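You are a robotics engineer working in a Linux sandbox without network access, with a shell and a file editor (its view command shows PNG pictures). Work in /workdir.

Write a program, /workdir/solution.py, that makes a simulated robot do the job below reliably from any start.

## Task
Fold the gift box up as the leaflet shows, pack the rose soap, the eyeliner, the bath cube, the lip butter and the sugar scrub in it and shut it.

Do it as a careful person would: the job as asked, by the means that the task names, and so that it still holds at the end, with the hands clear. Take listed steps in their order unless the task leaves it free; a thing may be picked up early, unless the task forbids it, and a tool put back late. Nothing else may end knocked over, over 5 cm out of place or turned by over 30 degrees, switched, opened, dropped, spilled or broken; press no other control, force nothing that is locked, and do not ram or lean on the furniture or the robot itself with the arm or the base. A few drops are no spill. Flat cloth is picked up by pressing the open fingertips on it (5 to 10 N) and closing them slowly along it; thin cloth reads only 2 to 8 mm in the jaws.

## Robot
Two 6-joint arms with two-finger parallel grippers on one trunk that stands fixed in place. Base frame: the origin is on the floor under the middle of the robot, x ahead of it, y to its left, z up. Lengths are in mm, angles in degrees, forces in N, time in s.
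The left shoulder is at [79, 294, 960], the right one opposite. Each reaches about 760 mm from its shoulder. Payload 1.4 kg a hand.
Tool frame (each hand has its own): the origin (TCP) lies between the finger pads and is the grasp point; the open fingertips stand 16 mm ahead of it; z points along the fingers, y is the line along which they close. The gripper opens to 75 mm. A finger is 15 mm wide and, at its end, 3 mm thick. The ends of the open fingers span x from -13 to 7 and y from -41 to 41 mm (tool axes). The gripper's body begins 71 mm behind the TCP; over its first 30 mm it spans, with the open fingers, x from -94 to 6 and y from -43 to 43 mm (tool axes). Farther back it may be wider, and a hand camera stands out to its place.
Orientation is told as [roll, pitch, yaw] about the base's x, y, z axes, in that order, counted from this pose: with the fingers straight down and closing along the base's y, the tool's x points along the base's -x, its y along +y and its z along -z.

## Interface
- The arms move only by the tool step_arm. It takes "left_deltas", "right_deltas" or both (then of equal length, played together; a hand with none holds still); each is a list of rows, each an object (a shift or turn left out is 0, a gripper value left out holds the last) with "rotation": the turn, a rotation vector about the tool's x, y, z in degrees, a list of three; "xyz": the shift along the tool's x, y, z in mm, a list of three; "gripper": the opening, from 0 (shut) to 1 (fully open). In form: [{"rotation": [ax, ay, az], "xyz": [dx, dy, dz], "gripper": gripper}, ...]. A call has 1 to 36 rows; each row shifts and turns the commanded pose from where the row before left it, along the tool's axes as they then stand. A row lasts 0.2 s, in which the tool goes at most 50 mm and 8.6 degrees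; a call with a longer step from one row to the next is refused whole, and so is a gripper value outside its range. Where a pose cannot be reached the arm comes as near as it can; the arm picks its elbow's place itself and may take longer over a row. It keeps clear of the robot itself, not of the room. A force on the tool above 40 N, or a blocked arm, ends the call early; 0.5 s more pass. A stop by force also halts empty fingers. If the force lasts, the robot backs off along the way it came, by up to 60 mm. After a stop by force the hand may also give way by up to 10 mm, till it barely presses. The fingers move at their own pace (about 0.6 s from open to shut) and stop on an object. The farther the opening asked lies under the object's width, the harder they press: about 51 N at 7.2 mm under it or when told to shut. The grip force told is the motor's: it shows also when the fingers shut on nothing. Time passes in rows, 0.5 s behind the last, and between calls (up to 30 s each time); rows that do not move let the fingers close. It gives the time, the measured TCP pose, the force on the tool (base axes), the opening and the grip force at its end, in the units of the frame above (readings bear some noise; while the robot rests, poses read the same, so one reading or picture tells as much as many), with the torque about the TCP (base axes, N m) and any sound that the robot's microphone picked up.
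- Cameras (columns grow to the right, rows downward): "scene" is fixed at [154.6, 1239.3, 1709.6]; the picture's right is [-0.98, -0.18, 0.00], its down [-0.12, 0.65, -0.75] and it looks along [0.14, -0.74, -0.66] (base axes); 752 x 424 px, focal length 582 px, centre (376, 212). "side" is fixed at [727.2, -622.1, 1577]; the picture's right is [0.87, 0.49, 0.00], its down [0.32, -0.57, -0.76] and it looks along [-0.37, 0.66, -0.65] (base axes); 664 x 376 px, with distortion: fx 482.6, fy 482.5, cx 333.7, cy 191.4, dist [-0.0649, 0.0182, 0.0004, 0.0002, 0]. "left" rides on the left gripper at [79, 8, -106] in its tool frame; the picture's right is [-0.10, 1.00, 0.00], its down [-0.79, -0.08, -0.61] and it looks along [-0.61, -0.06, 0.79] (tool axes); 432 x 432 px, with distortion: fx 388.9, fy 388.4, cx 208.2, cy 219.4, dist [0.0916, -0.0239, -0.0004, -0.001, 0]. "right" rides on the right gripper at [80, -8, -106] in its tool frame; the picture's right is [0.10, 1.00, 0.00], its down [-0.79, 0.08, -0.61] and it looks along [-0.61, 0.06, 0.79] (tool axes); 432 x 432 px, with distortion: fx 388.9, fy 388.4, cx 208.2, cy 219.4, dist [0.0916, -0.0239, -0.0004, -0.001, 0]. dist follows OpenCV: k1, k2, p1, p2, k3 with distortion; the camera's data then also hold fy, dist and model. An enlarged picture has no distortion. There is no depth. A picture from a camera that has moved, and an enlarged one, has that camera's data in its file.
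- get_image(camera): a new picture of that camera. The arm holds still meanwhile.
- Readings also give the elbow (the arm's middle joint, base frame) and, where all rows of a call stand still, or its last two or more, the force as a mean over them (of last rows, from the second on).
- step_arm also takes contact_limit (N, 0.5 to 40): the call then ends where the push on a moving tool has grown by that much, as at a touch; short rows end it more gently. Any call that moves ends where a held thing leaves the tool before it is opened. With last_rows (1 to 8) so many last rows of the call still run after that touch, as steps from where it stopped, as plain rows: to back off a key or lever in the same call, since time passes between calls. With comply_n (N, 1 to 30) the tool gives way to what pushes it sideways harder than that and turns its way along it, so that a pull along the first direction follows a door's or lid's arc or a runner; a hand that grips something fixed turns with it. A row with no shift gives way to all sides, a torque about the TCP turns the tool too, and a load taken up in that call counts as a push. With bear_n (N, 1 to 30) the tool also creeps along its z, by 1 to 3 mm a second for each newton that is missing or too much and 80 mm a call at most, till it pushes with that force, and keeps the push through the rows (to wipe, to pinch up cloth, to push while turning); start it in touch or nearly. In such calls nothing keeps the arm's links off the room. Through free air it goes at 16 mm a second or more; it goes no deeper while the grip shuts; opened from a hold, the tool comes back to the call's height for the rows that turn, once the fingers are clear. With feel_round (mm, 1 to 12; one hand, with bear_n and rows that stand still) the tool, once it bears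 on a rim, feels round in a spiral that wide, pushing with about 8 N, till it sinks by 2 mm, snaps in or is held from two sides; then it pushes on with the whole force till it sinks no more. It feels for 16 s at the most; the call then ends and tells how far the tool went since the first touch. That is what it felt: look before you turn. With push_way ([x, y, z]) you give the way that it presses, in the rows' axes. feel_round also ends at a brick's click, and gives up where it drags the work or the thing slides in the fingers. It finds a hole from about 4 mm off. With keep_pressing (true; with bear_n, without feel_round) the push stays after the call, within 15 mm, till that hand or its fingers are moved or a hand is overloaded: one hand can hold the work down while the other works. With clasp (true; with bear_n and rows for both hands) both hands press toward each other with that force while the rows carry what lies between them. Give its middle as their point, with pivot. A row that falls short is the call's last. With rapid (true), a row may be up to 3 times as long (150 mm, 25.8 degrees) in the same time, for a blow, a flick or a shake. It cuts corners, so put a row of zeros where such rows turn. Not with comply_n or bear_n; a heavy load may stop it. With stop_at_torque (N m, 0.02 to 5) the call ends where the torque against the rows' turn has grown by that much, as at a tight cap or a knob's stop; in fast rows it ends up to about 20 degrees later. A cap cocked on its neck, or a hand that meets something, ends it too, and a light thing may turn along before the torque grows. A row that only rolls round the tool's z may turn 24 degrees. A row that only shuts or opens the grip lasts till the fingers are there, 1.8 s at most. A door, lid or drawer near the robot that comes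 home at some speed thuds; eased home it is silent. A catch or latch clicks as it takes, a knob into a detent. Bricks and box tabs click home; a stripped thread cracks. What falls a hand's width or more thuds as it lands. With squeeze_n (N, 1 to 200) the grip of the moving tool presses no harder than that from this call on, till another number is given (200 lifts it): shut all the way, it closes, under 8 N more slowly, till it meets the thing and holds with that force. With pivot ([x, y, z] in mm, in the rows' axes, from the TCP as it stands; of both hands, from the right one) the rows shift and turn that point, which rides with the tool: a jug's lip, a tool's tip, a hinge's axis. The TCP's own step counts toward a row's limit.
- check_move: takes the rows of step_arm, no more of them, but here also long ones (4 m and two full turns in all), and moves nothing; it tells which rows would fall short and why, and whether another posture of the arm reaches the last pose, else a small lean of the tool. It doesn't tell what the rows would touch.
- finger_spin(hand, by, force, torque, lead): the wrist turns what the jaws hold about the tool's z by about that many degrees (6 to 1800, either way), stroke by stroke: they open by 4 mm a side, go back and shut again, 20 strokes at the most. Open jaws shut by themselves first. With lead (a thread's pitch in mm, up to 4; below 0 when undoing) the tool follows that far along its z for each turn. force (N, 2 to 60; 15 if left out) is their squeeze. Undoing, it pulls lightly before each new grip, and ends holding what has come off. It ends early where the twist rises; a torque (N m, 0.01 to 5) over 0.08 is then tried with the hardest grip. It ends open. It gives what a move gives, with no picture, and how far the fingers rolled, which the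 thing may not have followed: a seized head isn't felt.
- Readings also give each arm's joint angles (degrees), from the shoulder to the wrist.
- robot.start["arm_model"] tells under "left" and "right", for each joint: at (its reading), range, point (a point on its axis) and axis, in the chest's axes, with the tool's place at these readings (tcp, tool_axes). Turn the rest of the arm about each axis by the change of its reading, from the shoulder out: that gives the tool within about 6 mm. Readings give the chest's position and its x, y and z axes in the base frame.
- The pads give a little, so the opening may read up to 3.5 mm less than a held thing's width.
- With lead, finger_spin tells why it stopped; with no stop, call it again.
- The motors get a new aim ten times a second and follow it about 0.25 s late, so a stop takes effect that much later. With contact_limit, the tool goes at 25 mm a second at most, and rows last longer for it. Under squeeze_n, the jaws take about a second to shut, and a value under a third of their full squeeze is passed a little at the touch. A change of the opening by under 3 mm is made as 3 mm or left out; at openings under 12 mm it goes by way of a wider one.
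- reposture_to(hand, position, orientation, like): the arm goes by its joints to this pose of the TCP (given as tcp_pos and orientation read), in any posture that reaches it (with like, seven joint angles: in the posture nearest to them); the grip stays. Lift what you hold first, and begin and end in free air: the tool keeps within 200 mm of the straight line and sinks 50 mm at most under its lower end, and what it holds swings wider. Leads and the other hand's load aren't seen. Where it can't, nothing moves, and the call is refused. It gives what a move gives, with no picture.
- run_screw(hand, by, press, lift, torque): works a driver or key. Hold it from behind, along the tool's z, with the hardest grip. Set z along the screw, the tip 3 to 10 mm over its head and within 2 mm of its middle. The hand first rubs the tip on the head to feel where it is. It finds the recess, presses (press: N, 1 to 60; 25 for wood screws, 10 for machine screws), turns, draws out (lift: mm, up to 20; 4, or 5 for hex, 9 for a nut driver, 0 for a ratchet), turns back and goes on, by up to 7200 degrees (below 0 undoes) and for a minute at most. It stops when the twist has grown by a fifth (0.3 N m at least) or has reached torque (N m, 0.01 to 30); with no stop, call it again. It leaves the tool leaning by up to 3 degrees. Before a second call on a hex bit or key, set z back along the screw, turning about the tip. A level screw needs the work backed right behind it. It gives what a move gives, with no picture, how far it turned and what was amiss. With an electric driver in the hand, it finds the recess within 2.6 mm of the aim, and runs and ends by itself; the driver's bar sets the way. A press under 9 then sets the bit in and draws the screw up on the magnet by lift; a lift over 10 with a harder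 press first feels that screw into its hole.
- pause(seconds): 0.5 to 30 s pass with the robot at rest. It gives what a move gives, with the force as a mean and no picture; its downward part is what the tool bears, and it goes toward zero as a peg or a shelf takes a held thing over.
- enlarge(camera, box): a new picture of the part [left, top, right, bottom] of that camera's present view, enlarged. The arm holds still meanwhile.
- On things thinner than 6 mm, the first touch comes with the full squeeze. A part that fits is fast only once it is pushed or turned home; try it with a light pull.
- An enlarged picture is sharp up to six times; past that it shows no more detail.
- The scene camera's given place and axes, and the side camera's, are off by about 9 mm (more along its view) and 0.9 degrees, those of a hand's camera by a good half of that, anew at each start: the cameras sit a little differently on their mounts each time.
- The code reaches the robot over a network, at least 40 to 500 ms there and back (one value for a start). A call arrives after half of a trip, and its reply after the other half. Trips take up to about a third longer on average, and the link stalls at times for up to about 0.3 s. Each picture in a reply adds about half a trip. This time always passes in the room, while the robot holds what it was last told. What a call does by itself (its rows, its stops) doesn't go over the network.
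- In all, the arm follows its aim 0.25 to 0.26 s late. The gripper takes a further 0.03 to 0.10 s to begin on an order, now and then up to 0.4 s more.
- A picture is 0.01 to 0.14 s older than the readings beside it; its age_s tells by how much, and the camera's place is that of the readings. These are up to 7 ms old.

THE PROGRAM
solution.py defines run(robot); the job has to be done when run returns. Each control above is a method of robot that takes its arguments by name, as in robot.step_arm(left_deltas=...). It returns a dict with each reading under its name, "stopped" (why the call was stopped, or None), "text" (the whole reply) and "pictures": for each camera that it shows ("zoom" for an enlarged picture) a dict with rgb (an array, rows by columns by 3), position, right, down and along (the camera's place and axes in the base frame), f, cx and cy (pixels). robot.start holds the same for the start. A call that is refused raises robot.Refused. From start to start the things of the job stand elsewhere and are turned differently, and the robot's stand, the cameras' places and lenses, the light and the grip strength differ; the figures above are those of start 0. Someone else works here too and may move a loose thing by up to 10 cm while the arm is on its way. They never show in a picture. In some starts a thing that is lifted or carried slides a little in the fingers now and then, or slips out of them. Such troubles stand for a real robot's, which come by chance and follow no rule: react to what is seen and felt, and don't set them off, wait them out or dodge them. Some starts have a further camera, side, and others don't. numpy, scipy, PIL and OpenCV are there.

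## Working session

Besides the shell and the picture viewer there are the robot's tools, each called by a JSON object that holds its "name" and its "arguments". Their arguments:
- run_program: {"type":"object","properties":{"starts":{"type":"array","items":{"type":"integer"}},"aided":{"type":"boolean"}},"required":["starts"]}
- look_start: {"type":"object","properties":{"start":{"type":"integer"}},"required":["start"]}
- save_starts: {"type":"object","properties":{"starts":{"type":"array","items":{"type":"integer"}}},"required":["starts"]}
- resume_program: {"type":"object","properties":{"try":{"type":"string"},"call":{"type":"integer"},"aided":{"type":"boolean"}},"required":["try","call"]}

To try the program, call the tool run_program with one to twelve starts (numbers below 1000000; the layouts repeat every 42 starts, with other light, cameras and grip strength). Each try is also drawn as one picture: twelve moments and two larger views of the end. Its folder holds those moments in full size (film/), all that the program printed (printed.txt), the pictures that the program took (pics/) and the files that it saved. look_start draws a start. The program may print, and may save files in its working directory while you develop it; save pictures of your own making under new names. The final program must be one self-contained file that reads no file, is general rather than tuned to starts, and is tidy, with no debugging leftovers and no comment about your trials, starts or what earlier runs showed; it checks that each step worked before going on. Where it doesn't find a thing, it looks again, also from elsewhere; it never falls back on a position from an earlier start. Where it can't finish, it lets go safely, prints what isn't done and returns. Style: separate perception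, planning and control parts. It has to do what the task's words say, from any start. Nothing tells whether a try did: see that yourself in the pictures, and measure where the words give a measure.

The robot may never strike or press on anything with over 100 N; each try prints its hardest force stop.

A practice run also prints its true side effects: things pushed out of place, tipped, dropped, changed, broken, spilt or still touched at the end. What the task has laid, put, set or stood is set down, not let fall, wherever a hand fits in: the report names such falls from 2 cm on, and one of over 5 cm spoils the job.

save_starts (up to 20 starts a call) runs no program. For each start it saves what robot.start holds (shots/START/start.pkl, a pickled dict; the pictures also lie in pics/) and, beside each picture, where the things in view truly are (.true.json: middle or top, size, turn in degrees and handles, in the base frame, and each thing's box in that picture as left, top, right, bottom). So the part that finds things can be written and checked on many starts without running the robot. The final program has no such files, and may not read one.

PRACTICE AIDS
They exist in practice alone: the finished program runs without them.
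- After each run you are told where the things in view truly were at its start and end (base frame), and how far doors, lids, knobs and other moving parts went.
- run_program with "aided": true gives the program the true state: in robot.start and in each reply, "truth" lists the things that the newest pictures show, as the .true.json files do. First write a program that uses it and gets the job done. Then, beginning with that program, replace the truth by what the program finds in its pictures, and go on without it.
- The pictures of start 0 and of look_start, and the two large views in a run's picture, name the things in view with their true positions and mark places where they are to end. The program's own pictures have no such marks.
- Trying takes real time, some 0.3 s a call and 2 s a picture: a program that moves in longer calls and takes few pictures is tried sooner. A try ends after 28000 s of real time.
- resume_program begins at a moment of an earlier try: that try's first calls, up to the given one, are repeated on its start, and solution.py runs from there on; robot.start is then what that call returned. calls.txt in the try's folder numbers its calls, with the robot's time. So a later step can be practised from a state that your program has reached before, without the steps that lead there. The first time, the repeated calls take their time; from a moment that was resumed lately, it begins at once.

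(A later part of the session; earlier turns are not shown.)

```bash
cd /workdir; cat src/d_views.py src/e_belief.py
```

```text
# ======================================================================================
# Perception: pictures
# ======================================================================================

FINGER_CORNERS = np.array([[9, -2, 3], [9, 5, 3], [-9, -2, 3], [-9, 5, 3], [9, 29, -62], [-58, -2, -54], [-96, -2, -78],
                           [-96, 24, -78], [9, -2, -80], [9, 30, -80]], float)
FINGERTIP = np.array([7.0, 1.5, 0.0])


def between(values, low, high, soft):
    """1 well inside a range, 0 well outside it."""
    return np.clip(np.minimum(values - low, high - values) / soft + 0.5, 0, 1)


class View:
    """A picture with what the robot's joints and jaws read when it was taken."""

    def __init__(self, name, picture, postures, openings):
        self.name, self.told, self.postures, self.openings = name, Camera.of(picture), postures, openings
        if name in SIGN:
            hand = hand_pose(name, postures[name])
            self.mount = Pose((self.told.position - hand.point) @ hand.axes, hand.axes.T @ self.told.axes)
        self.rgb = cv2.GaussianBlur(picture["rgb"].astype(np.float32), (0, 0), 0.8)
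        self.tone = np.ascontiguousarray(self.rgb[..., 2])
        red, green, blue = np.moveaxis(np.log(cv2.blur(self.rgb, (3, 3)) + 8), -1, 0)
        glare = np.clip((blue - np.log(215)) / np.log(255 / 215), 0, 1) * (red > np.log(245))
        self.card = (between(red + blue - 2 * green, 0.33 - 0.2 * glare, 0.85, 0.1) * between(red - blue, -0.25, 0.45, 0.1)
                     * between(red + blue, 2 * np.log(85), np.inf, 0.5)).astype(np.float32)
        self.free = np.ones_like(self.tone)

    def camera(self, errors):
        """The camera as it truly stands, and the twist (turn, shift) by which each error moves it.

        A camera has six errors of its mount: shift and turn. A hand's camera has its arm's errors before these.
        """
        camera, twists = self.told, []
        if self.name in SIGN:
            model, posture = ArmModel(self.name, errors), self.postures[self.name]
            pose = model.pose(posture)
            camera, twists = camera.placed(pose.at(self.mount.point), pose.axes @ self.mount.axes), model.twists(posture)
        camera = camera.nudged(errors[-6:])
        twists += [[0, 0, 0, *axis] for axis in camera.axes.T]
        twists += [np.radians([*axis, *cross(camera.position, axis)]) for axis in camera.axes.T]
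        return camera, np.array(twists)

    def moved(self, posture):
        """The view that this hand's camera would have in another posture, for planning."""
        view = copy.copy(self)
        view.postures = {**self.postures, self.name: posture}
        return view

    def mask_robot(self, camera, models):
        """Mark the pixels that the robot may cover."""
        self.free[:] = 1
        for side, model in models.items():
            if side == self.name:
                pose = model.pose(self.postures[side])
                for jaw in (-1, 1):
                    corners = (FINGER_CORNERS + Y * self.openings[side] / 2) * [1, jaw, 1] @ pose.axes.T + pose.point
                    outline = cv2.convexHull(camera.project(corners).astype(np.int32))
                    cv2.fillConvexPoly(self.free, outline, 0)
                    cv2.polylines(self.free, [outline], True, 0, 8)
                self.free[-int(0.2 * camera.size[1]):] = 0
                continue
            centres = model.spheres(self.postures[side], self.openings[side])
            for pixel, depth, radius in zip(camera.project(centres), camera.depth(centres), RADII):
                if depth > 40:
                    cv2.circle(self.free, pixel.astype(int), int((radius + 10) * camera.focal[0] / depth), 0, -1)

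    def usable(self, camera, pixels):
        return camera.shows(pixels) & (sample_image(self.free, pixels) > 0.99)

    def contrast(self, pixels, normals, shifts):
        """How well the picture steps from card to dark along the normals, at each shift: 0 to 1."""
        places = pixels[:, None] + shifts[..., None] * normals[:, None]
        bright, dark = (sample_image(self.tone, places + s * normals[:, None]) for s in (-1.2, 1.2))
        card = sample_image(self.card, places - 3.5 * normals[:, None])
        return (bright - dark) / (bright + 20) * np.clip(2 * card, 0, 1)

    def fingertip(self, pixel):
        """The end of a finger that stands dark against the card near a pixel, or None."""
        left, top = np.maximum(np.round(pixel).astype(int) - 28, 0)
        tone, card = (image[top:top + 56, left:left + 56] for image in (self.tone, self.card))
        if card[:4].min() < 0.3 or card[:40, [0, -1]].mean() < 0.9:
            return None
        level = (np.median(tone[:4]) + tone.min()) / 2
        count, labels = cv2.connectedComponents((tone < level).astype(np.uint8))
        rows, columns = np.nonzero(labels)
        if count != 2 or not 6 < rows.min() < 44:
            return None
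        end = rows < rows.min() + 4
        return np.array([left + columns[end].mean(), top + rows.min() - 0.5])


def rim_points(corners, inset, count=14):
    """Pairs of points just inside and just outside a convex outline."""
    inside, outside = [], []
    for a, b in zip(corners, np.roll(corners, -1, 0)):
        along, inward = unit(b - a), corners.mean(0) - a
        inward = unit(inward - along * (inward @ along))
        points = a + np.outer((np.arange(count) + 0.5) / count, b - a)
        inside.append(points + inset * inward)
        outside.append(points - inset * inward)
    return np.vstack(inside), np.vstack(outside)


def outline_scores(view, camera, image, inside, outside, places, cap=1.0):
    """For each place of a rigid thing, how much higher the image is inside its outline than outside: -1 to 1."""
    a, b = (camera.project(put(points, places)) for points in (inside, outside))
    step = np.clip((sample_image(image, a) - sample_image(image, b)) / cap, -1, 1)
    return (step * view.usable(camera, a) * view.usable(camera, b)).mean(1)


def _edge_samples():
    """Rows of panel, point, outward direction and whether the edge is cut, every 5 mm along all edges."""
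    rows = []

    def add(name, line, outward_of, cut):
        for a, b in zip(map(flat, line), map(flat, line[1:])):
            outward = unit(cross(b - a, UP))
            outward *= np.sign(outward @ outward_of(a))
            count = max(1, round(np.linalg.norm(b - a) / 5))
            rows.extend((INDEX[name], a + (b - a) * (i + 0.5) / count, outward, cut) for i in range(count))

    for name, panel in PANELS.items():
        middle = flat(np.mean(panel.outline, 0))
        for line in panel.cut:
            add(name, line, lambda point: point - middle, True)
        if panel.parent:
            add(name, panel.outline[:2], lambda point: -flat(panel.outward), False)
            add(panel.parent, panel.outline[:2], lambda point: flat(panel.outward), False)
    for slot in SLOTS:
        add("base", slot + slot[:1], lambda point: flat(np.mean(slot, 0)) - point, True)
    return [np.array(column) for column in zip(*rows)]


EDGE_PANEL, EDGE_POINT, EDGE_OUTWARD, EDGE_CUT = _edge_samples()
BELOW = np.eye(len(NAMES), dtype=bool)  # BELOW[a, b]: panel b moves with the crease of panel a
for _name in NAMES[1:]:
    BELOW[:, INDEX[_name]] |= BELOW[:, INDEX[PANELS[_name].parent]]


@dataclass
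class Edges:
    """Places where a camera should see a step from card to dark: against the room, or at a cut face."""
    panel: np.ndarray
    points: np.ndarray
    darkward: np.ndarray
    outline: np.ndarray
    cut: np.ndarray

    @classmethod
    def of(cls, box, eye, panels=slice(None)):
        chosen = np.isin(EDGE_PANEL, np.arange(len(NAMES))[panels])
        panel, cut = EDGE_PANEL[chosen], EDGE_CUT[chosen]
        middle = box.carry(panel, EDGE_POINT[chosen])
        outward = np.einsum("nij,nj->ni", box.rotations[panel], EDGE_OUTWARD[chosen])
        sight = unit(eye - middle)
        face = box.rotations[panel, :, 2]
        face = face * np.sign((face * sight).sum(1, keepdims=True))
        facing, cut_seen = (face * sight).sum(1), (outward * sight).sum(1)
        away = unit(outward * facing[:, None] - face * cut_seen[:, None] + 1e-9)
        near, far = middle + face * CARD / 2, middle - face * CARD / 2
        shown = box.crossings(eye, near - 0.5 * away, 1.0).min(0) > -4
        beyond = box.crossings(eye, np.where(cut_seen[:, None] > 0, far, near) + away * (3 - 1.7 * cut[:, None])).min(0)
        backed = np.isfinite(box.crossings(eye, near - 3 * away).min(0))
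        slot = cut & (panel == INDEX["base"])
        strip = cut & (cut_seen > 0.35)
        first = shown & backed & (strip | slot | np.isinf(beyond))
        second = shown & strip & ~slot & np.isfinite(beyond) & (beyond > 0)
        parts = ((panel, panel), (near, far), (away, -away), (np.isinf(beyond), ~strip), (cut, cut))
        return cls(*[np.concatenate([a[first], b[second]]) for a, b in parts])

    def seen(self, view, camera):
        """The edges that lie in the picture, with their pixels and normals there."""
        pixels = camera.project(self.points)
        keep = view.usable(camera, pixels) & (camera.depth(self.points) > 40)
        edges = Edges(*[values[keep] for values in vars(self).values()])
        slopes = np.stack([camera.project(edges.points + axis) - pixels[keep] for axis in np.eye(3)], -1)
        normals = unit(np.einsum("nij,nj->ni", slopes, edges.darkward) + 1e-9)
        return edges, pixels[keep], normals, np.einsum("ni,nij->nj", normals, slopes)


def box_twists(box):
    """The twist by which each of the box's values moves the panels below it."""
    twists = [[0, 0, 0, *X], [0, 0, 0, *Y], np.radians([*UP, *cross(box.centre, UP)])]
    for name in NAMES[1:]:
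        panel = PANELS[name]
        axis = box.rotations[INDEX[name]] @ cross(flat(panel.outward), UP)
        twists.append(np.radians([*axis, *cross(box.on(name, *panel.hinge), axis)]))
    return np.array(twists)


def twist_slopes(points, gradients, twists):
    """Change of measurements with given gradients when their points are moved by each twist."""
    return np.hstack([np.cross(points, gradients), gradients]) @ twists.T


# ======================================================================================
# Perception: one estimate of the box and of the errors of arms and cameras
# ======================================================================================

MOUNT_SPREAD, MOUNT_PLAY = [2.5, 3.5, 5.5, 0.4, 0.4, 0.4], [0.15, 0.15, 0.15, 0.02, 0.02, 0.02]
ARM_SPREAD = [7.0, 5.0, 2.5, 0.45, 0.7, 0.6, 0.8, 0.8, 2.6, 1.3, 2.8] + MOUNT_SPREAD
ARM_PLAY = np.array([0.1, 0.1, 0.1, 0.01, 0.01, 0.1, 0.04, 0.04, 0.1, 0.1, 0.06] + MOUNT_PLAY)
FIXED_SPREAD = [6.0, 6.0, 10.0, 0.7, 0.7, 0.7]
FIXED_PLAY = np.array([0.3, 0.3, 0.5, 0.02, 0.02, 0.02])
BOX_VALUES = 2 + len(NAMES)
_ENDS = np.cumsum([0, BOX_VALUES] + 2 * [len(ARM_SPREAD)] + 2 * [len(FIXED_SPREAD)])
BLOCKS = {name: slice(*_ENDS[i:i + 2]) for i, name in enumerate(("box", "left", "right", "scene", "side"))}
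EDGE_STEP = 0.13


class Belief:
    """Mean and covariance, refined with each picture by fitting the box's edges."""

    def __init__(self):
        spread = [200, 200, 40] + [0.2] * (BOX_VALUES - 3) + 2 * ARM_SPREAD + 2 * FIXED_SPREAD
        self.mean, self.covariance = np.zeros(len(spread)), np.diag(np.square(spread))

    @property
    def box(self):
        return Box(self.mean[:BOX_VALUES])

    def spread(self, name):
        return np.sqrt(self.covariance[Box.slot(name), Box.slot(name)])

    def model(self, side):
        return ArmModel(side, self.mean[BLOCKS[side]])

    def camera(self, view):
        return view.camera(self.mean[BLOCKS[view.name]])[0]

    def mask(self, view):
        view.mask_robot(self.camera(view), {side: self.model(side) for side in SIGN})

    def loosen(self, slots, spreads):
        self.covariance[slots, slots] += np.square(spreads)

    def expect_place(self, place, shift, yaw):
        self.mean[:3] = place
        self.loosen([0, 1, 2], [shift, shift, yaw])

    def expect_angle(self, name, angle, spread):
        slot = Box.slot(name)
        self.mean[slot] = angle
        self.covariance[slot], self.covariance[:, slot] = 0, 0
        self.loosen(slot, spread)

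    def find_blank(self, view):
        """Search the whole table for the flat blank; tells how well it was found."""
        self.mask(view)
        camera = self.camera(view)
        rim = Edges.of(Box.blank(0, 0, 0), UP * 1e5)
        points, outward = rim.points[rim.outline][::4], rim.darkward[rim.outline][::4]
        place, score = np.array([430.0, 200, 0]), 0
        for inset, reach, step in ((22, (240, 360, 180), (30, 30, 9)), (8, (32, 32, 9), (8, 8, 3))):
            places = grid(place, reach, step)
            scores = outline_scores(view, camera, view.card, points - inset * outward, points + inset * outward, places)
            place, score = places[scores.argmax()], scores.max()
        self.mean[:3] = place
        return score

    def update(self, view, reach=0.0):
        """Fit a picture; gives the share of the expected edges that it shows. A poor fit changes nothing.

        The box is first searched for, as far as the doubt about it goes and `reach` beyond.
        """
        self.mask(view)
        block, play = BLOCKS[view.name], ARM_PLAY if view.name in SIGN else FIXED_PLAY
        size = len(self.mean)
        prior = np.concatenate([self.mean, 0 * play])
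        weights = np.diag(np.concatenate([np.zeros(size), play**-2]))
        weights[:size, :size] = np.linalg.inv(self.covariance)
        state = prior.copy()
        state[:3] = self._search_place(view, reach)
        share = 0.0
        for radius in (12, 8, 5, None, 5, 3.5, 3, 3):
            camera, twists = view.camera(state[block] + state[size:])
            if radius is None:
                state[:BOX_VALUES] = self._search_angles(view, camera, Box(state[:BOX_VALUES])).values
                continue
            box = Box(state[:BOX_VALUES])
            panels = self._known_panels() if share == 0 else slice(None)
            edges, pixels, normals, gradients = Edges.of(box, camera.position, panels).seen(view, camera)
            if len(pixels) < 15:
                return 0.0
            offsets, found = self._nearest_steps(view, pixels, normals, radius)
            slopes = np.zeros((len(offsets), len(state)))
            slopes[:, :BOX_VALUES] = twist_slopes(edges.points, gradients, box_twists(box))
            slopes[:, 3:BOX_VALUES] *= BELOW[1:, edges.panel].T
            slopes[:, block] = slopes[:, size:] = -twist_slopes(edges.points, gradients, twists)
            noise = np.hypot(max(radius / 5, 0.6), np.linalg.norm(gradients, axis=1) * np.where(edges.cut, 0.25, 0.8))
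            tips = self._fingertip_terms(view, camera, twists, state)
            step = np.zeros_like(state)
            for _ in range(5):
                misfit = (offsets - slopes @ step) / noise
                trust = found / (1 + (misfit / 1.5)**2)**2 / noise**2 / 5
                information = weights + slopes.T @ (slopes * trust[:, None]) + tips[0]
                step = np.linalg.solve(information, slopes.T @ (trust * offsets) + tips[1] + weights @ (prior - state))
            state += step
            if radius <= 5:
                share = np.mean(found & (np.abs(misfit) < 2.5)) + 1e-6
        if share > 0.45:
            self.mean, self.covariance = state[:size], np.linalg.inv(information)[:size, :size]
        return share

    def promise(self, view):
        """How much a view would tell: the gain in information, and the number of edge samples on each panel."""
        block, box = BLOCKS[view.name], self.box
        camera, twists = view.camera(self.mean[block])
        edges, _, _, gradients = Edges.of(box, camera.position).seen(view, camera)
        moving = twist_slopes(edges.points, gradients, box_twists(box))
        moving[:, 3:] *= BELOW[1:, edges.panel].T
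        slopes = np.hstack([moving, -twist_slopes(edges.points, gradients, twists)]) / 2
        slots = np.r_[BLOCKS["box"], block]
        play = np.diag(np.r_[np.zeros(BOX_VALUES), ARM_PLAY if view.name in SIGN else FIXED_PLAY]**2)
        gain = np.linalg.slogdet(np.eye(len(slots)) + slopes.T @ slopes @ (self.covariance[np.ix_(slots, slots)] + play))[1]
        gain -= np.linalg.slogdet(np.eye(len(slots)) + slopes.T @ slopes @ play)[1]
        return gain / 2, np.bincount(edges.panel, minlength=len(NAMES))

    def _known_panels(self):
        doubtful = np.array([False] + [self.spread(name) > 6 for name in NAMES[1:]])
        return ~BELOW[doubtful].any(0)

    @staticmethod
    def _nearest_steps(view, pixels, normals, radius):
        shifts = np.arange(-radius - 1, radius + 1.1, 0.5)
        contrast = view.contrast(pixels, normals, shifts[None])
        best = np.clip((contrast * np.exp(-0.5 * (shifts / radius)**2)).argmax(1), 1, len(shifts) - 2)
        before, peak, after = (contrast[np.arange(len(best)), best + k] for k in (-1, 0, 1))
        fine = np.clip(0.5 * (before - after) / np.minimum(before - 2 * peak + after, -1e-6), -1, 1)
        return shifts[best] + 0.5 * fine + 0.2, peak > EDGE_STEP

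    def _fingertip_terms(self, view, camera, twists, state):
        """What the fingertips in a hand's own picture tell about its camera's mount."""
        information, pull = np.zeros((len(state), len(state))), np.zeros(len(state))
        if view.name in SIGN and view.openings[view.name] > JAWS - 3:
            block = BLOCKS[view.name]
            pose = ArmModel(view.name, state[block] + state[len(self.mean):]).pose(view.postures[view.name])
            for jaw in (-1, 1):
                tip = pose.at((FINGERTIP + Y * view.openings[view.name] / 2) * [1, jaw, 1])
                pixel = camera.project(tip)
                found = view.fingertip(pixel)
                if found is not None:
                    slopes = np.zeros((2, len(state)))
                    gradients = (camera.project(tip + np.eye(3)) - pixel).T
                    slopes[:, block.stop - 6:block.stop] = -twist_slopes(tip, gradients, twists[-6:])
                    trust = 0.2 / (1 + np.sum((found - pixel)**2) / 100)
                    information += trust * slopes.T @ slopes
                    pull += trust * slopes.T @ (found - pixel)
        return information, pull

    def _search_place(self, view, reach):
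        camera, twists = view.camera(self.mean[BLOCKS[view.name]])
        box = self.box
        edges, _, _, gradients = Edges.of(box, camera.position, self._known_panels()).seen(view, camera)
        if edges.outline.sum() < 15:
            return box.place
        slopes = np.zeros((len(gradients), len(self.mean)))
        slopes[:, :3] = twist_slopes(edges.points, gradients, box_twists(box)[:3])
        slopes[:, BLOCKS[view.name]] = -twist_slopes(edges.points, gradients, twists)
        doubt = np.sqrt(((slopes @ self.covariance) * slopes).sum(1)) / np.linalg.norm(gradients, axis=1)
        reach = min(reach + 2.5 * np.percentile(doubt, 80), 130)
        edges = Edges.of(box, camera.position, self._known_panels())
        chosen = np.flatnonzero(edges.outline)[::2]
        points, darkward = box.local(edges.points[chosen]) + UP * TABLE_Z, edges.darkward[chosen] @ box.axes
        place = box.place
        while reach > 3:
            step = max(reach / 6, 2)
            places = grid(place, (reach, reach, min(reach / 3.5, 25)), (step, step, step / 2.5))
            inset = 0.5 * step + 1.5
            scores = outline_scores(view, camera, view.card, points - inset * darkward, points + inset * darkward, places)
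            place = places[(scores * (1 - 0.1 * np.linalg.norm((places - place)[:, :2], axis=1) / reach)).argmax()]
            reach = 1.5 * step if step > 2 else 0
        return place

    def _search_angles(self, view, camera, box):
        return box


def find_leaflet(view, camera):
    """Place of the leaflet's lower edge, and how well it was found."""
    image = np.log(view.rgb.min(2) + 20)
    place, score = np.array([700.0, 200, 0]), 0
    for inset, reach, step in ((25, (225, 400, 45), (25, 25, 7.5)), (10, (32, 32, 9), (8, 8, 3)), (5, (9, 9, 3), (3, 3, 1))):
        places = grid(place, reach, step)
        scores = outline_scores(view, camera, image, *rim_points(LEAFLET, inset), places, 0.35)
        place, score = places[scores.argmax()], scores.max()
    return place, score
```

```bash
cd /workdir; cat src/g_paths.py src/h_folds.py
```

```text
# ======================================================================================
# Planning: free space
# ======================================================================================

NO_FORCE = np.zeros(3)
JOINT_COST = np.array([1.0, 1.0, 0.9, 0.6, 0.5, 0.3])
PARKED = np.array([-65.0, -5.0, 100.0, 70.0, 90.0, 0.0])


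@dataclass(frozen=True, eq=False)
class Step:
    """A point on a hand's way: its true pose, its opening, and the force that a point of it presses with."""
    pose: Pose
    opening: float
    force: np.ndarray = field(default_factory=NO_FORCE.copy)
    contact: np.ndarray = field(default_factory=NO_FORCE.copy)

    def shifted(self, shift):
        return replace(self, pose=self.pose.shifted(shift))

    def pressing(self, force):
        return replace(self, force=force)

    def toward(self, other, share):
        return Step(self.pose.toward(other.pose, share), *[(1 - share) * getattr(self, name) + share * getattr(other, name)
                                                           for name in ("opening", "force", "contact")])

    def line(self, other, count):
        return [self.toward(other, (i + 1) / count) for i in range(count)]


def finger_lead(axes, toward, depth):
    """How far the shut fingers, at a depth behind their end, stand ahead of that end in a direction."""
    way = toward @ axes
    return depth * (0.84 * max(-way[0], 0) + 0.16 * abs(way[1]) - way[2])


def fingertip_at(point, axes, toward, force=0.0):
    """The step at which the shut fingers, pushing toward a direction, touch a point."""
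    contact = np.clip(30 * toward @ axes, [-7, -2.5, 0], [7, 2.5, 0])
    return Step(Pose.placing(contact, point, axes), 0.0, force * toward, contact)


def between_arms(centres, others):
    """Distance of spheres' centres to the spheres of the other arm, beyond a margin."""
    return (spatial.distance.cdist(centres.reshape(-1, 3), others) - RADII).min(1).reshape(centres.shape[:-1]) - 22


@dataclass(frozen=True, eq=False)
class World:
    """What the arms have to keep clear of."""
    box: Box
    leaflet: np.ndarray
    gifts: list
    models: dict
    postures: dict
    openings: dict
    doubts: dict

    def with_arm(self, side, posture, opening):
        return replace(self, postures={**self.postures, side: posture}, openings={**self.openings, side: opening})

    def without(self, gift):
        return replace(self, gifts=[other for other in self.gifts if other is not gift])

    def clearance(self, side, postures, opening, work=None, load=0.0):
        """The least room around an arm in each posture, beyond the margins.

        `work` names the panels that a working hand may touch; its fingers may touch the table, too.
        `load` is how far a held thing stands out of the fingers.
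        """
        postures, free = np.atleast_2d(postures), work is None
        centres = self.models[side].spheres(postures, opening)
        radii = RADII + load * FINGERS + self.doubts[side]
        panels = np.full(centres.shape[:2], 100.0)
        low = centres[..., 2] - radii < self.box.corners()[:, 2].max() + 60
        panels[low] = self.box.distances(centres[low])[~np.isin(NAMES, work or ())].min(0, initial=100)
        room = [panels - (10 if free else 2), centres[..., 2] - TABLE_Z - (10 if free else np.where(FINGERS, -np.inf, 5)),
                beyond_leaflet(centres, self.leaflet) - 20, np.where(UPPER_ARM, np.inf, beyond_trunk(centres) - 5)]
        room += [gift.distance(centres) - (10 if free else 3) for gift in self.gifts]
        if self.postures[OTHER[side]] is not None:
            other = self.models[OTHER[side]].spheres(self.postures[OTHER[side]], self.openings[OTHER[side]])
            room.append(between_arms(centres, other))
        own = np.linalg.norm(centres[:, HAND, None] - centres[:, None, UPPER_ARM], axis=-1) - RADII[HAND, None] - RADII[UPPER_ARM]
        return np.min([(np.min(room, 0) - radii).min(1), own.min((1, 2)) - 15, 2 * (joint_room(postures) - 3)], 0)

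    def room(self, side, steps, work=None):
        """The least room on a hand's way; negative if it can't be gone."""
        model, openings, postures = self.models[side], [step.opening for step in steps], []
        for step in steps:
            postures.append(model.posture(step.pose))
            if joint_room(postures[-1]) < 3:
                return 2 * (joint_room(postures[-1]) - 3)
        aims = np.array([posture + model.give(posture, step.force, step.contact) for posture, step in zip(postures, steps)])
        trunk = beyond_trunk(arm_spheres(side, aims, openings)[:, ~UPPER_ARM]) - RADII[~UPPER_ARM]
        return min(self.clearance(side, postures, openings, work).min(), trunk.min() - 10, 2 * joint_room(aims).min() - 2)

    def spheres(self, side, steps):
        model = self.models[side]
        return model.spheres(np.array([model.posture(step.pose) for step in steps]), [step.opening for step in steps])

    def effort(self, side, step):
        """How far an arm has to turn its joints to get to a step."""
        return np.abs((self.models[side].posture(step.pose) - self.postures[side]) * JOINT_COST).max()

    def stiffness(self, side, step):
        return self.models[side].stiffness(self.models[side].posture(step.pose))

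    def route(self, side, goal, opening, load=0.0):
        """Postures that lead an arm to a goal through free space, or None."""
        start, random = self.postures[side], np.random.default_rng(0)
        ends = np.array([start, goal])
        tight = np.minimum(self.clearance(side, ends, opening, load=load) - 1, 0)

        def free_part(a, b):
            way = np.linspace(a, b, int(np.abs((b - a) * JOINT_COST).max() / 2) + 2)[1:]
            allowed = np.minimum((tight + 0.5 * np.abs((way[:, None] - ends) * JOINT_COST).max(-1)).min(1), 0)
            blocked = np.flatnonzero(self.clearance(side, way, opening, load=load) < allowed)
            return (way[max(blocked[0] - 2, 0)] if blocked[0] > 1 else None, False) if len(blocked) else (b, True)

        def extend(tree, target):
            branch = min(tree, key=lambda path: np.linalg.norm((path[-1] - target) * JOINT_COST))
            end, whole = free_part(branch[-1], target)
            if end is not None:
                tree.append(branch + [end])
            return end is not None, whole

        trees = [[start]], [[goal]]
        path = [start, goal] if free_part(start, goal)[1] else None
        for attempt in range(400):
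            if path:
                break
            grown, met = trees[attempt % 2], trees[1 - attempt % 2]
            target = grown[0][0] + random.normal([0, -12, -6, 8, 0, 0], 6 + attempt / 6)
            if extend(grown, np.clip(target, JOINT_LOW + 4, JOINT_HIGH - 4))[0] and extend(met, grown[-1][-1])[1]:
                path = trees[0][-1] + trees[1][-1][-2::-1]
        while path and (skips := [i for i in range(1, len(path) - 1) if free_part(path[i - 1], path[i + 1])[1]]):
            del path[skips[0]]
        return path and path[1:]


def lookouts(world, side, targets, count=60):
    """Free postures from which a hand's camera sees one of some points."""
    random, postures = np.random.default_rng(1), []
    for _ in range(12 * count):
        axes = turn([*random.uniform(-45, 45, 2), 0]) @ hand_axes(heading(random.uniform(0, 360)))
        sight = axes @ LENS_ALONG[side]
        eye = targets[random.integers(len(targets))] - sight * random.uniform(190, 330)
        posture = world.models[side].posture(Pose.placing(LENS[side], eye, axes))
        if sight[2] < -0.55 and joint_room(posture) > 8:
            postures.append(posture)
    postures = np.reshape(postures, (-1, 6))
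    return postures[world.clearance(side, postures, JAWS) > 5][:count] if len(postures) else postures


# ======================================================================================
# Planning: folding with one hand
# ======================================================================================
# A crease keeps about two thirds of what it is bent beyond 15 degrees, so each flap is bent well past upright.

HOLD = 21.0
HOVER = 72.0


def rest_angle(peak):
    return max(0.65 * (peak - 15), 0.0)


@dataclass(frozen=True)
class Flap:
    """A flap that one hand can fold: the panel it hangs on, its creases, and spots on its crease and edge."""
    parent: str
    creases: tuple
    hinge: tuple
    edge: tuple
    spots: tuple
    peak: float

    def section(self, box, spot=0.0):
        """Point on the crease, outward direction, length and angle of the flap at a spot along it."""
        outward = flat(PANELS[self.creases[0]].outward)
        along = spot * np.abs(cross(outward, UP))[:2]
        hinge, edge = box.on(self.parent, *(self.hinge + along)), box.on(self.creases[-1], *(self.edge + along))
        outward, chord = box.axes @ outward, edge - hinge
        return hinge + UP * CARD / 2, outward, np.linalg.norm(chord), np.degrees(np.arctan2(chord[2], chord @ outward))

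    def angle(self, box):
        return self.section(box)[3]


FLAPS = {"inner": Flap("front", ("top", "inner"), (0, -139.5), (0, -197.4), (0, -12, 12), 150),
         "tuck": Flap("lid", ("tuck",), (0, 302.4), (0, 347.3), (0, -25, 25), 172)}
for _name, _sign in (("right", 1), ("left", -1)):
    FLAPS[_name + " side"] = Flap("base", (_name + " side",), (81.5 * _sign, 0), (134.6 * _sign, 0), (0, -40, 40), 148)
    FLAPS[_name + " wing"] = Flap("lid", (_name + " wing",), (76.8 * _sign, 237), (122.2 * _sign, 237), (0, -25, 25), 170)


@dataclass(frozen=True, eq=False)
class Stroke:
    """One hand bends a flap: the inner finger holds the card down, the outer one carries the flap's edge up.

    The hand tilts, as far as `top`, about the inner fingertip, which stands `inside` the crease.
    """
    side: str
    flap: Flap
    hinge: np.ndarray
    outward: np.ndarray
    length: float
    angle: float
    top: float
    lean: float
    flip: int

    def at(self, tilt, width, load=0.0):
        contact = np.array([7 * np.sign(self.lean), -self.flip * (width / 2 + 2.5), 0])
        anchor = self.hinge - self.outward * (self.inside + 2.5)
        return Step(Pose.placing(contact, anchor, hand_axes(self.outward, tilt, self.lean, self.flip)), width, -load * UP, contact)

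    @property
    def hover(self):
        return self.start.shifted(UP * HOVER)

    def press(self):
        return self.start.pressing(-7 * UP).line(self.start.pressing(-self.load * UP), 2)

    def release(self):
        opened = self.at(self.last_tilt, JAWS)
        return (self.steps()[-1].line(opened.pressing(-7 * UP), 4) + [opened]
                + opened.line(self.at(self.last_tilt / 2, JAWS).shifted(UP * HOVER / 2), 4) + [replace(self.hover, opening=JAWS)])

    def key_steps(self):
        return [self.at(self.top + 4, self.start.opening, self.load), self.start.pressing(-self.load * UP), self.at(self.top, JAWS), self.hover]


class Pry(Stroke):
    """The stroke for a flap that lies low: its edge is squeezed toward the crease and sticks to the outer pad."""
    inside, load, squeeze, best_top = 2.0, HOLD, 14.0, 50

    @property
    def span(self):
        return self.inside + self.length * cosd(self.angle)

    @property
    def first_tilt(self):
        """The tilt at which the inner fingertip is on the card and the outer one on the table."""
        return -np.degrees(CARD / (self.span + 7))

    @property
    def last_tilt(self):
        return self.top

    @property
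    def start(self):
        return self.at(self.first_tilt, self.span + 7)

    @property
    def peak(self):
        return self.angle + self.top

    def steps(self):
        gripped = self.at(self.first_tilt, self.span, HOLD)
        seated = replace(gripped, contact=gripped.contact * [1, -1, 1])
        way = [self.start.pressing(-HOLD * UP), gripped]
        if self.angle < 4:
            way += gripped.line(seated, 2) + seated.line(gripped, 2)
        way += [self.at(tilt, self.span - 2, HOLD) for tilt in (0, 4, 8, 13, *np.linspace(18, self.top, int(self.top / 7)))]
        return [replace(step, opening=self.span - 18) for step in way]


class Sweep(Stroke):
    """The stroke for a flap that stands half up: the outer finger sweeps it over toward the inner one."""

    @property
    def squeeze(self):
        return 17.0 if self.flap.peak > 100 else 6.0

    @property
    def load(self):
        return HOLD if self.inside < 36 else 14.0

    @property
    def best_top(self):
        return 25 if self.flap.peak < 100 else 45 if self.inside < 36 else 35

    @property
    def inside(self):
        return min(JAWS - 7 - self.length * cosd(self.angle), self.length + 4, 52)

    @property
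    def last_tilt(self):
        return self.bends()[-1][0]

    @property
    def start(self):
        return self.at(0, JAWS)

    @property
    def peak(self):
        return self.flap.peak if self.inside * sind(self.top) > 16 else min(self.flap.peak, 92 + self.top)

    def width(self, tilt, angle):
        """The jaws' width at which the outer finger holds the flap at an angle."""
        if angle - tilt <= 90:
            return self.inside * cosd(tilt) + self.length * cosd(angle - tilt) + 1.5 * sind(angle - tilt) - 3 * sind(tilt)
        return (self.inside * sind(angle) + 1.5) / sind(angle - tilt)

    def bends(self):
        """Tilt of the hand and angle of the flap along the stroke; at first the flap's edge sticks to the pad."""
        tilts = np.linspace(0, self.top, int(self.top / 4) + 2)
        carried = tilts + np.degrees(np.arcsin(np.minimum(sind(self.angle) + self.inside * sind(tilts) / self.length, 0.8)))
        way = [(tilt, max(angle, self.angle)) for tilt, angle in zip(tilts, carried) if angle < self.peak]
        radius = 0.72 * self.length
        for angle in np.linspace(way[-1][1], self.peak, int((self.peak - way[-1][1]) / 5) + 2)[1:]:
            tilt = np.degrees(np.arctan2(radius * sind(angle), self.inside + radius * cosd(angle)))
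            way.append((min(self.top, tilt) if angle > 130 else self.top, angle))
        return way

    def steps(self):
        way = []
        for tilt, angle in self.bends():
            over = np.clip((angle - 100) / 40, 0, 1)
            step = self.at(tilt, self.width(tilt, angle), self.load + over * (HOLD + 2 - self.load))
            way.append(replace(step, opening=max(step.opening - 8 - 8 * over, 0)))
        return self.start.pressing(-self.load * UP).line(way[0], 3) + way[1:]


def plan_stroke(world, flap, side="left"):
    """The stroke that bends a flap well, in a posture in which the arm is not too stiff to dose its push; or None."""
    best, best_score = None, -np.inf
    kind = Pry if flap.angle(world.box) < 30 else Sweep
    for lean, spot, flip in itertools.product((0, 15, -15, 30), flap.spots, (1, -1)):
        stroke = kind(side, flap, *flap.section(world.box, spot), 0, lean, flip)
        if joint_room(world.models[side].posture(stroke.start.pose)) < 3:
            continue
        cost = (0.4 * abs(lean) + 0.04 * abs(spot) + 0.04 * world.effort(side, stroke.hover)
                + (12 if kind is Pry else 6) * max(world.stiffness(side, stroke.start) - 1.8, 0))
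        for top in range(stroke.best_top, 20, -5):
            if top - cost + 3 <= best_score:
                break
            stroke = replace(stroke, top=top)
            room = world.room(side, stroke.key_steps(), (flap.parent, *flap.creases))
            if room > 0 and top - cost + 0.3 * min(room, 10) > best_score:
                best, best_score = stroke, top - cost + 0.3 * min(room, 10)
    return best
```

```bash
cd /workdir; cat src/i_pairs.py src/k_hands.py src/m_job.py
```

```text
# ======================================================================================
# Planning: folding with two hands
# ======================================================================================

@dataclass(frozen=True, eq=False)
class Move:
    """What one hand does: it comes from `hover` to the first of its steps; `work` names the panels it may touch."""
    side: str
    hover: Step
    steps: list
    work: tuple
    cost: float
    boxes: list = None

    def key_steps(self):
        return self.steps[:-1:max(len(self.steps) // 8, 1)] + [self.steps[-1], self.hover]

    def room(self, world):
        if not self.boxes:
            return world.room(self.side, self.key_steps(), self.work)
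        lying = [name for name in NAMES if world.box.corners([name])[:, 2].max() < FLOOR_Z + 2]
        return min(replace(world, box=self.boxes[i]).room(self.side, [self.steps[i], self.steps[i].shifted(UP * HOVER)], lying)
                   for i in (0, len(self.boxes) // 2, -1))


def feasible(world, moves, count):
    """The cheapest moves that an arm can make if the other one is out of the way, with their cost and spheres."""
    found = []
    for move in sorted(moves, key=lambda move: move.cost):
        room = move.room(world.with_arm(OTHER[move.side], None, 0))
        if room > 0:
            cost = move.cost + 0.05 * world.effort(move.side, move.hover) - 0.5 * min(room, 12)
            found.append((cost, move, world.spheres(move.side, move.key_steps())))
            if len(found) == count:
                break
    return found


def plan_pair(world, holds, moves):
    """The best pair of a hold for one hand and a move for the other, or None."""
    best, best_cost, pairs = None, np.inf, []
    for side in SIGN:
        if found := feasible(world, [move for move in moves if move.side == side], 30):
            pairs += itertools.product(feasible(world, [hold for hold in holds if hold.side != side], 200), found)
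    for (hold_cost, hold, holding), (move_cost, move, moving) in sorted(pairs, key=lambda pair: pair[0][0] + pair[1][0]):
        if hold_cost + move_cost - 10 >= best_cost:
            break
        room = (between_arms(moving, holding[0]) - RADII).min()
        if room > 0 and hold_cost + move_cost - 0.5 * min(room, 20) < best_cost:
            best, best_cost = (hold, move), hold_cost + move_cost - 0.5 * min(room, 20)
    return best


def holds_on(box, side, spots, force):
    """Ways to press panels that lie on the table down with the shut fingers; a spot is panel, u, v and cost."""
    holds = []
    for (name, u, v, cost), yaw, lean in itertools.product(spots, range(0, 360, 30), (0, 15, -15, 28, -28)):
        step = fingertip_at(box.at(u, v, CARD), hand_axes(heading(yaw), 0, lean), -UP, force)
        hover = step.pressing(NO_FORCE).shifted(UP * HOVER)
        holds.append(Move(side, hover, [step], (name, "front", "top"), cost + 0.5 * abs(lean)))
    return holds


def ear_pushes(box, side, ear, peak):
    """Ways to push an ear round with the shut fingers.

    At first the fingertips lead and push low, or else the side wall would tip in and jam the ear on the card below.
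    """
    signs = np.sign(PANELS[ear].hinge)
    angles = np.linspace(box[ear] - 24, peak, int((peak - box[ear]) / 12) + 4)
    bent = [box.bent({ear: angle}) for angle in angles]
    touches = [(b.on(ear, *signs * [81.5 + 12, 83.2 + 44], -CARD / 2), b.rotations[INDEX[ear], :, 2]) for b in bent]
    touches = [(flat(point, max(point[2], TABLE_Z + 11)), toward) for point, toward in touches]
    outward, inward = signs[0] * box.axes[:, 0], -signs[1] * box.axes[:, 1]
    moves = []
    for yaw, lean, slant in itertools.product(range(-120, 121, 20), (0, 12, -12, 24), (0, 8, 16, -10)):
        upright = hand_axes(turn(UP * yaw) @ cross(inward, UP), 0, lean)
        slanted = [turn(cross(UP, outward) * slant * np.clip((100 - angle) / 70, 0, 1)) @ upright for angle in angles]
        early = max(finger_lead(axes, unit(flat(toward)), 38) for axes, (_, toward) in zip(slanted[1:5], touches[1:]))
        leads = [max(finger_lead(axes, toward, 38), 0) for axes, (_, toward) in zip(slanted, touches)]
        if max(leads) < 26:
            steps = [fingertip_at(point - toward * lead, axes, toward, 0.01 * max(angle, 0))
                     for (point, toward), lead, axes, angle in zip(touches, leads, slanted, angles)]
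            cost = 0.2 * abs(lean) + 0.1 * abs(slant) + 0.4 * max(leads[5:], default=0) + max(early + 2, 0)
            moves.append(Move(side, steps[0].shifted(UP * 60), steps, (ear,), cost))
    return moves


# Angles of the front wall, its top and the inner wall; how far out the finger bears on that; tilt and opening of the hand.
ROLL = ((50, 3, 20, 24, 42, 0), (70, 3, 20, 27, 30, 0), (86, 4, 22, 29, 15, 0), (89, 13, 38, 30, 10, 26), (87, 28, 42, 33, 8, 46),
        (85, 36, 56, 36, 5, 52), (85, 38, 75, 37, 0, 52), (86, 42, 92, 38, 0, 46), (88, 46, 106, 39, 0, 36), (89, 52, 116, 41, 0, 24),
        (90, 58, 120, 43, 0, 13))
CREASE = 120.0  # the moment at which a long crease yields, in N mm


def front_rolls(box, side, spots=(0, -12, 12), leans=(0, 15, -15, 30, -30)):
    """Ways to raise the front wall and roll the inner wall over the ears.

    The shut fingers lift the flap and carry it up. Then the jaws open: the inner finger wipes the inner wall over and
    down, starting near its root so that the wall's top bends first, and the outer one comes down behind the wall.
    """
    outward = -box.axes[:, 1]
    _, reach, height = box.local(box.on("inner", 0, -197.4, -CARD / 2))
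    low = max(height / 2 - 2, 4)
    keys = [(box.at(0, v, up), NO_FORCE, tilt, 0) for v, up, tilt in ((reach - 10, low, 45), (reach + 8, low, 45), (-168, 28, 48))]
    for front, top, inner, radius, tilt, opening in ROLL:
        bent = box.bent({"front": front, "top": top, "inner": inner})
        slope = front + top + inner
        wipe = np.clip(abs(slope - 180) / 60, 0, 0.5)
        force = np.array([0, -wipe, 1]) * CREASE / (radius + 7) if opening else UP * CREASE / (radius + 60)
        keys.append((bent.on("inner", 0, -146.3 - radius, -CARD / 2 - 2.5 * max(sind(slope - tilt), 0)),
                     bent.rotations[INDEX["inner"]] @ force, tilt, opening))
    moves = []
    for u, lean, flip in itertools.product(spots, leans, (1, -1)):
        steps = []
        for point, force, tilt, opening in keys:
            contact = np.array([7 * np.sign(lean), -flip * opening / 2, 0])
            pose = Pose.placing(contact, point + u * box.axes[:, 0], hand_axes(outward, -tilt, lean, flip))
            steps.append(Step(pose, opening, force, contact))
        moves.append(Move(side, steps[0].shifted(UP * 45), steps + [replace(steps[-1], opening=0)],
                          ("front", "top", "inner", "left front ear", "right front ear"), 0.2 * abs(u) + 0.4 * abs(lean)))
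    return moves


def drags(box, side, place):
    """Ways to slide the box to a place with the open fingertips."""
    count = int(max(np.linalg.norm((place - box.place)[:2]) / 12, abs(place[2] - box.place[2]) / 3)) + 2
    boxes = [box.moved(between) for between in np.linspace(box.place, place, count)]
    spots = [(u, v) for u in (0, -40, 40) for v in (0, -40, 40)]
    if box["back"] < 5 and box["lid"] < 5:
        spots += [(0, 110), (0, 190), (-35, 190)]
    if box["left side"] < 5 and box["front"] < 5:
        spots += [(-90, 0), (-90, 40), (-90, -40), (0, -100), (-35, -100)]
    moves = []
    for (u, v), yaw, lean in itertools.product(spots, range(0, 360, 30), (0, 15, -15, 30)):
        contact = np.array([7.0 * np.sign(lean), 0, 0])
        poses = [Pose.placing(contact, b.at(u, v, CARD), b.axes @ hand_axes(heading(yaw), 0, lean)) for b in boxes]
        pull = (poses[-1].point - poses[0].point) / max(np.linalg.norm(poses[-1].point - poses[0].point), 15)
        steps = [Step(pose, JAWS, 12 * (0.4 * pull - UP), contact) for pose in poses]
        moves.append(Move(side, Step(poses[0], JAWS).shifted(UP * HOVER), steps, ("base",), 0.05 * np.hypot(u, v - 40) + 0.4 * abs(lean), boxes))
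    return moves


# ======================================================================================
# Control: arms and cameras
# ======================================================================================

class Trouble(Exception):
    """A step could not be done."""


class Hands:
    """Drives the arms to true poses, and takes pictures."""

    def __init__(self, robot, belief):
        self.robot, self.belief, self.reading = robot, belief, dict(robot.start)
        self.aims = {side: self.posture(side) for side in SIGN}
        self.trims = {side: np.zeros(6) for side in SIGN}
        self.jaws = {side: self.width(side) for side in SIGN}
        self.progress = 0
        self.samples = {name: self._view(name, picture) for name, picture in robot.start["pictures"].items()}

    def posture(self, side):
        return np.delete(np.array(self.reading[side + "_joint angles"], float), 2)

    def width(self, side):
        return self.reading[side + "_width"]

    def strain(self, side):
        """The torques with which the joints press on something."""
        return (self.aims[side] - self.trims[side] - self.posture(side)) / MOTOR_GIVE

    def pose(self, side):
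        return self.belief.model(side).pose(self.posture(side) - GEAR_GIVE * self.strain(side))

    def step(self, side):
        return Step(self.pose(side), self.jaws[side])

    def picture(self, name, box=None):
        reply = self._call("enlarge", camera=name, box=box) if box else self._call("get_image", camera=name)
        return self._view(name, reply["pictures"]["zoom" if box else name])

    def wait(self, seconds):
        for done in range(0, seconds, 30):
            self._call("pause", seconds=min(seconds - done, 30))

    def travel(self, side, path, opening):
        """Go through free air by way of some postures."""
        self.trims[side] = np.zeros(6)
        last = path[-1] + ((path[-2] if len(path) > 1 else self.aims[side]) - path[-1]) * 0.03
        if not self._play({side: [(posture, opening) for posture in path[:-1] + [last, path[-1]]]}):
            raise Trouble(f"the {side} arm was stopped on its way")
        self.anchor(side)

    def anchor(self, side):
        """After a stop the robot may aim elsewhere than it is thought to; a free hand shows where."""
        for _ in range(2):
            goal = self.aims[side]
            shift, angle = hand_pose(side, goal).gap(hand_pose(side, self.posture(side)))
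            if shift > 6 or angle > 2:
                self.aims[side] = self.posture(side)
                self._play({side: [(goal, self.jaws[side])]})

    def follow(self, ways, **options):
        """Take one hand or both through steps, each in a row or more; tells whether they went all the way."""
        return self._play({side: [(self._aim(side, step), step.opening) for step in steps]
                           for side, steps in ways.items()}, **options)

    def insist(self, ways, **options):
        """Like follow, but it goes on where the robot stops because the card has slid in the jaws."""
        idle = {side: [(self.aims[side], self.jaws[side])] for side in SIGN if side not in ways}
        trims = dict(self.trims)
        while not self.follow(ways, **options):
            if "left the tool" not in str(self.reading["stopped"]) or idle and not self._play(idle):
                return False
            self.trims = dict(trims)
            ways = {side: steps[min(self.progress, len(steps) - 1):] for side, steps in ways.items()}
        return True

    def move(self, side, step, pace=30.0, **options):
        """Go straight to a step, by `pace` mm a row."""
        start = self.step(side)
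        shift, angle = start.pose.gap(step.pose)
        return self.follow({side: start.line(step, int(max(shift / pace, angle / 7)) + 1)}, **options)

    def settle(self, side, step, tolerance=1.0):
        """Work off what the joints' friction leaves between a free hand and its goal."""
        model = self.belief.model(side)
        goal = model.posture(step.pose, exact=True)
        for _ in range(4):
            shift, angle = model.pose(self.posture(side)).gap(step.pose)
            if shift < tolerance and angle < 0.6 * tolerance:
                break
            trim = self.trims[side] + goal - self.posture(side)
            self.trims[side] = trim / max(np.abs(trim).max() / 3, 1)
            self.follow({side: [step]})

    def touch(self, side, step):
        """Come down till the hand's contact point lightly touches; tells how much higher than the step it does."""
        above = step.shifted(9 * UP)
        self.move(side, above)
        self.settle(side, above)
        depth = 0.5 + 5 / self.belief.model(side).stiffness(self.posture(side))
        way = above.line(step.shifted(-depth * UP), 4)
        for _ in range(4):
            self.follow({side: way})
            height = self.pose(side).at(step.contact)[2] - step.pose.at(step.contact)[2]
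            if self.reading[side + "_wrist_force"][2] > 4:
                break
            way = [way[-1].shifted(-2 * UP)]
        return height

    def _aim(self, side, step):
        model = self.belief.model(side)
        posture = model.posture(step.pose, exact=True)
        return posture + model.give(posture, step.force, step.contact) + self.trims[side]

    def _play(self, ways, **options):
        rows, ends = {side: [] for side in ways}, []
        aims, jaws = dict(self.aims), dict(self.jaws)
        for goals in zip(*ways.values()):
            goals = dict(zip(ways, goals))
            for count in itertools.count(1):
                parts = {side: self._rows(side, aims[side], goal[0], count) for side, goal in goals.items()}
                if all(np.linalg.norm(row["xyz"]) < 48 and np.linalg.norm(row["rotation"]) < 8.4
                       for part in parts.values() for row in part):
                    break
            for side, (aim, opening) in goals.items():
                if abs(opening - ways[side][-1][1]) < 3:
                    opening = ways[side][-1][1]
                if abs(opening - jaws[side]) >= 3 or (opening != jaws[side] and opening in (0, JAWS)):
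                    parts[side][0]["gripper"], jaws[side] = float(np.clip(opening / JAWS, 0, 1)), opening
                rows[side] += parts[side]
                aims[side] = aim
            ends.append(len(rows[side]))
        for first in range(0, ends[-1], 36):
            reply = self._call("step_arm", **{side + "_deltas": rows[side][first:first + 36] for side in rows}, **options)
            if reply["stopped"] or "out of reach" in reply["text"]:
                for side in SIGN if reply["stopped"] else ways:
                    self.aims[side], self.trims[side] = self.posture(side), np.zeros(6)
                self.jaws.update({side: self.width(side) for side in ways})
                row = re.search(r"in row (\d+)", str(reply["stopped"]))
                self.progress = np.searchsorted(ends, first + int(row[1]) if row else ends[-1])
                return False
        self.aims, self.jaws = aims, jaws
        return True

    @staticmethod
    def _rows(side, start, goal, count):
        if np.array_equal(start, goal):
            return [{"xyz": [0.0] * 3, "rotation": [0.0] * 3} for _ in range(count)]
        poses = [hand_pose(side, posture).backed(TIP_AHEAD) for posture in np.linspace(start, goal, count + 1)]
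        return [{"xyz": ((b.point - a.point) @ a.axes).tolist(), "rotation": turn_vector(a.axes.T @ b.axes).tolist()}
                for a, b in zip(poses, poses[1:])]

    def _call(self, tool, **arguments):
        reply = getattr(self.robot, tool)(**arguments)
        self.reading.update(reply)
        return reply

    def _view(self, name, picture):
        return View(name, picture, {side: self.posture(side) for side in SIGN}, {side: self.width(side) for side in SIGN})


# ======================================================================================
# Control: the job
# ======================================================================================

class Worker:
    """Keeps the picture of the table up to date, and brings the hands to where they work."""

    def __init__(self, robot):
        self.belief = Belief()
        self.hands = Hands(robot, self.belief)
        self.gifts, self.leaflet, self.calibrated = all_gifts(), None, set()

    @property
    def box(self):
        return self.belief.box

    @property
    def world(self):
        return World(self.box, self.leaflet, [gift for gift in self.gifts if gift.place is not None],
                     {side: self.belief.model(side) for side in SIGN}, {side: self.hands.posture(side) for side in SIGN},
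                     dict(self.hands.jaws), {side: 0 if side in self.calibrated else 20 for side in SIGN})

    def travel(self, side, posture, opening):
        path = self.world.route(side, posture, max(opening, self.hands.jaws[side]))
        if path is None:
            raise Trouble(f"the {side} arm finds no free way")
        self.hands.travel(side, path, opening)

    def go(self, side, step):
        self.travel(side, self.belief.model(side).posture(step.pose, exact=True), step.opening)

    def park(self, side):
        self.travel(side, PARKED, self.hands.jaws[side])

    def look(self, name, reach=0.0):
        return self.belief.update(self.hands.picture(name), reach)

    def calibrate(self, side, count=5):
        """Look at the box from the postures that tell most about the arm's errors."""
        for _ in range(count):
            postures = lookouts(self.world, side, self.box.corners())
            gains = [self.belief.promise(self.hands.samples[side].moved(posture))[0]
                     - 0.02 * np.abs((posture - self.hands.posture(side)) * JOINT_COST).max() for posture in postures]
            self.travel(side, postures[np.argmax(gains)], JAWS)
            self.look(side)
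        self.calibrated.add(side)


class Folder(Worker):
    """Folds the box."""

    def stroke(self, stroke, seconds=0):
        """Make a stroke, and stay at its peak for some seconds so that the crease sets."""
        side, hands = stroke.side, self.hands
        stroke = replace(stroke, hinge=stroke.hinge + UP * hands.touch(side, stroke.start))
        if hands.insist({side: stroke.press() + stroke.steps()}, squeeze_n=stroke.squeeze):
            hands.wait(seconds)
            hands.insist({side: stroke.release()}, squeeze_n=200)
        else:
            here = hands.step(side)
            opened = replace(here, opening=JAWS).shifted(UP * (JAWS - here.opening) / 2 * abs(here.pose.axes[2, 1]) + 5 * UP)
            hands.insist({side: here.line(opened, 5) + opened.line(replace(stroke.hover, opening=JAWS), 6)}, squeeze_n=200)

    def hold(self, hold):
        side, step = hold.side, hold.steps[0]
        self.go(side, hold.hover)
        free = step.pressing(NO_FORCE)
        rise = UP * self.hands.touch(side, free)
        self.hands.follow({side: free.shifted(rise).line(step.shifted(rise), 4)[1:]})

    def drag(self, move):
        side, hands = move.side, self.hands
        self.go(side, move.hover)
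        rise = UP * hands.touch(side, move.steps[0].pressing(NO_FORCE))
        steps = [step.shifted(rise) for step in move.steps]
        hands.follow({side: [steps[0].pressing(steps[0].force * UP)] * 2 + steps})
        self.let_go(side)
        self.belief.expect_place(move.boxes[-1].place, 20, 6)

    def let_go(self, side):
        step = self.hands.step(side)
        self.hands.follow({side: [step, step] + step.line(step.shifted(UP * HOVER), 3)})

    def begin(self, move):
        self.go(move.side, move.hover)
        self.hands.settle(move.side, move.hover, 2.0)
        self.hands.move(move.side, move.steps[0])
```

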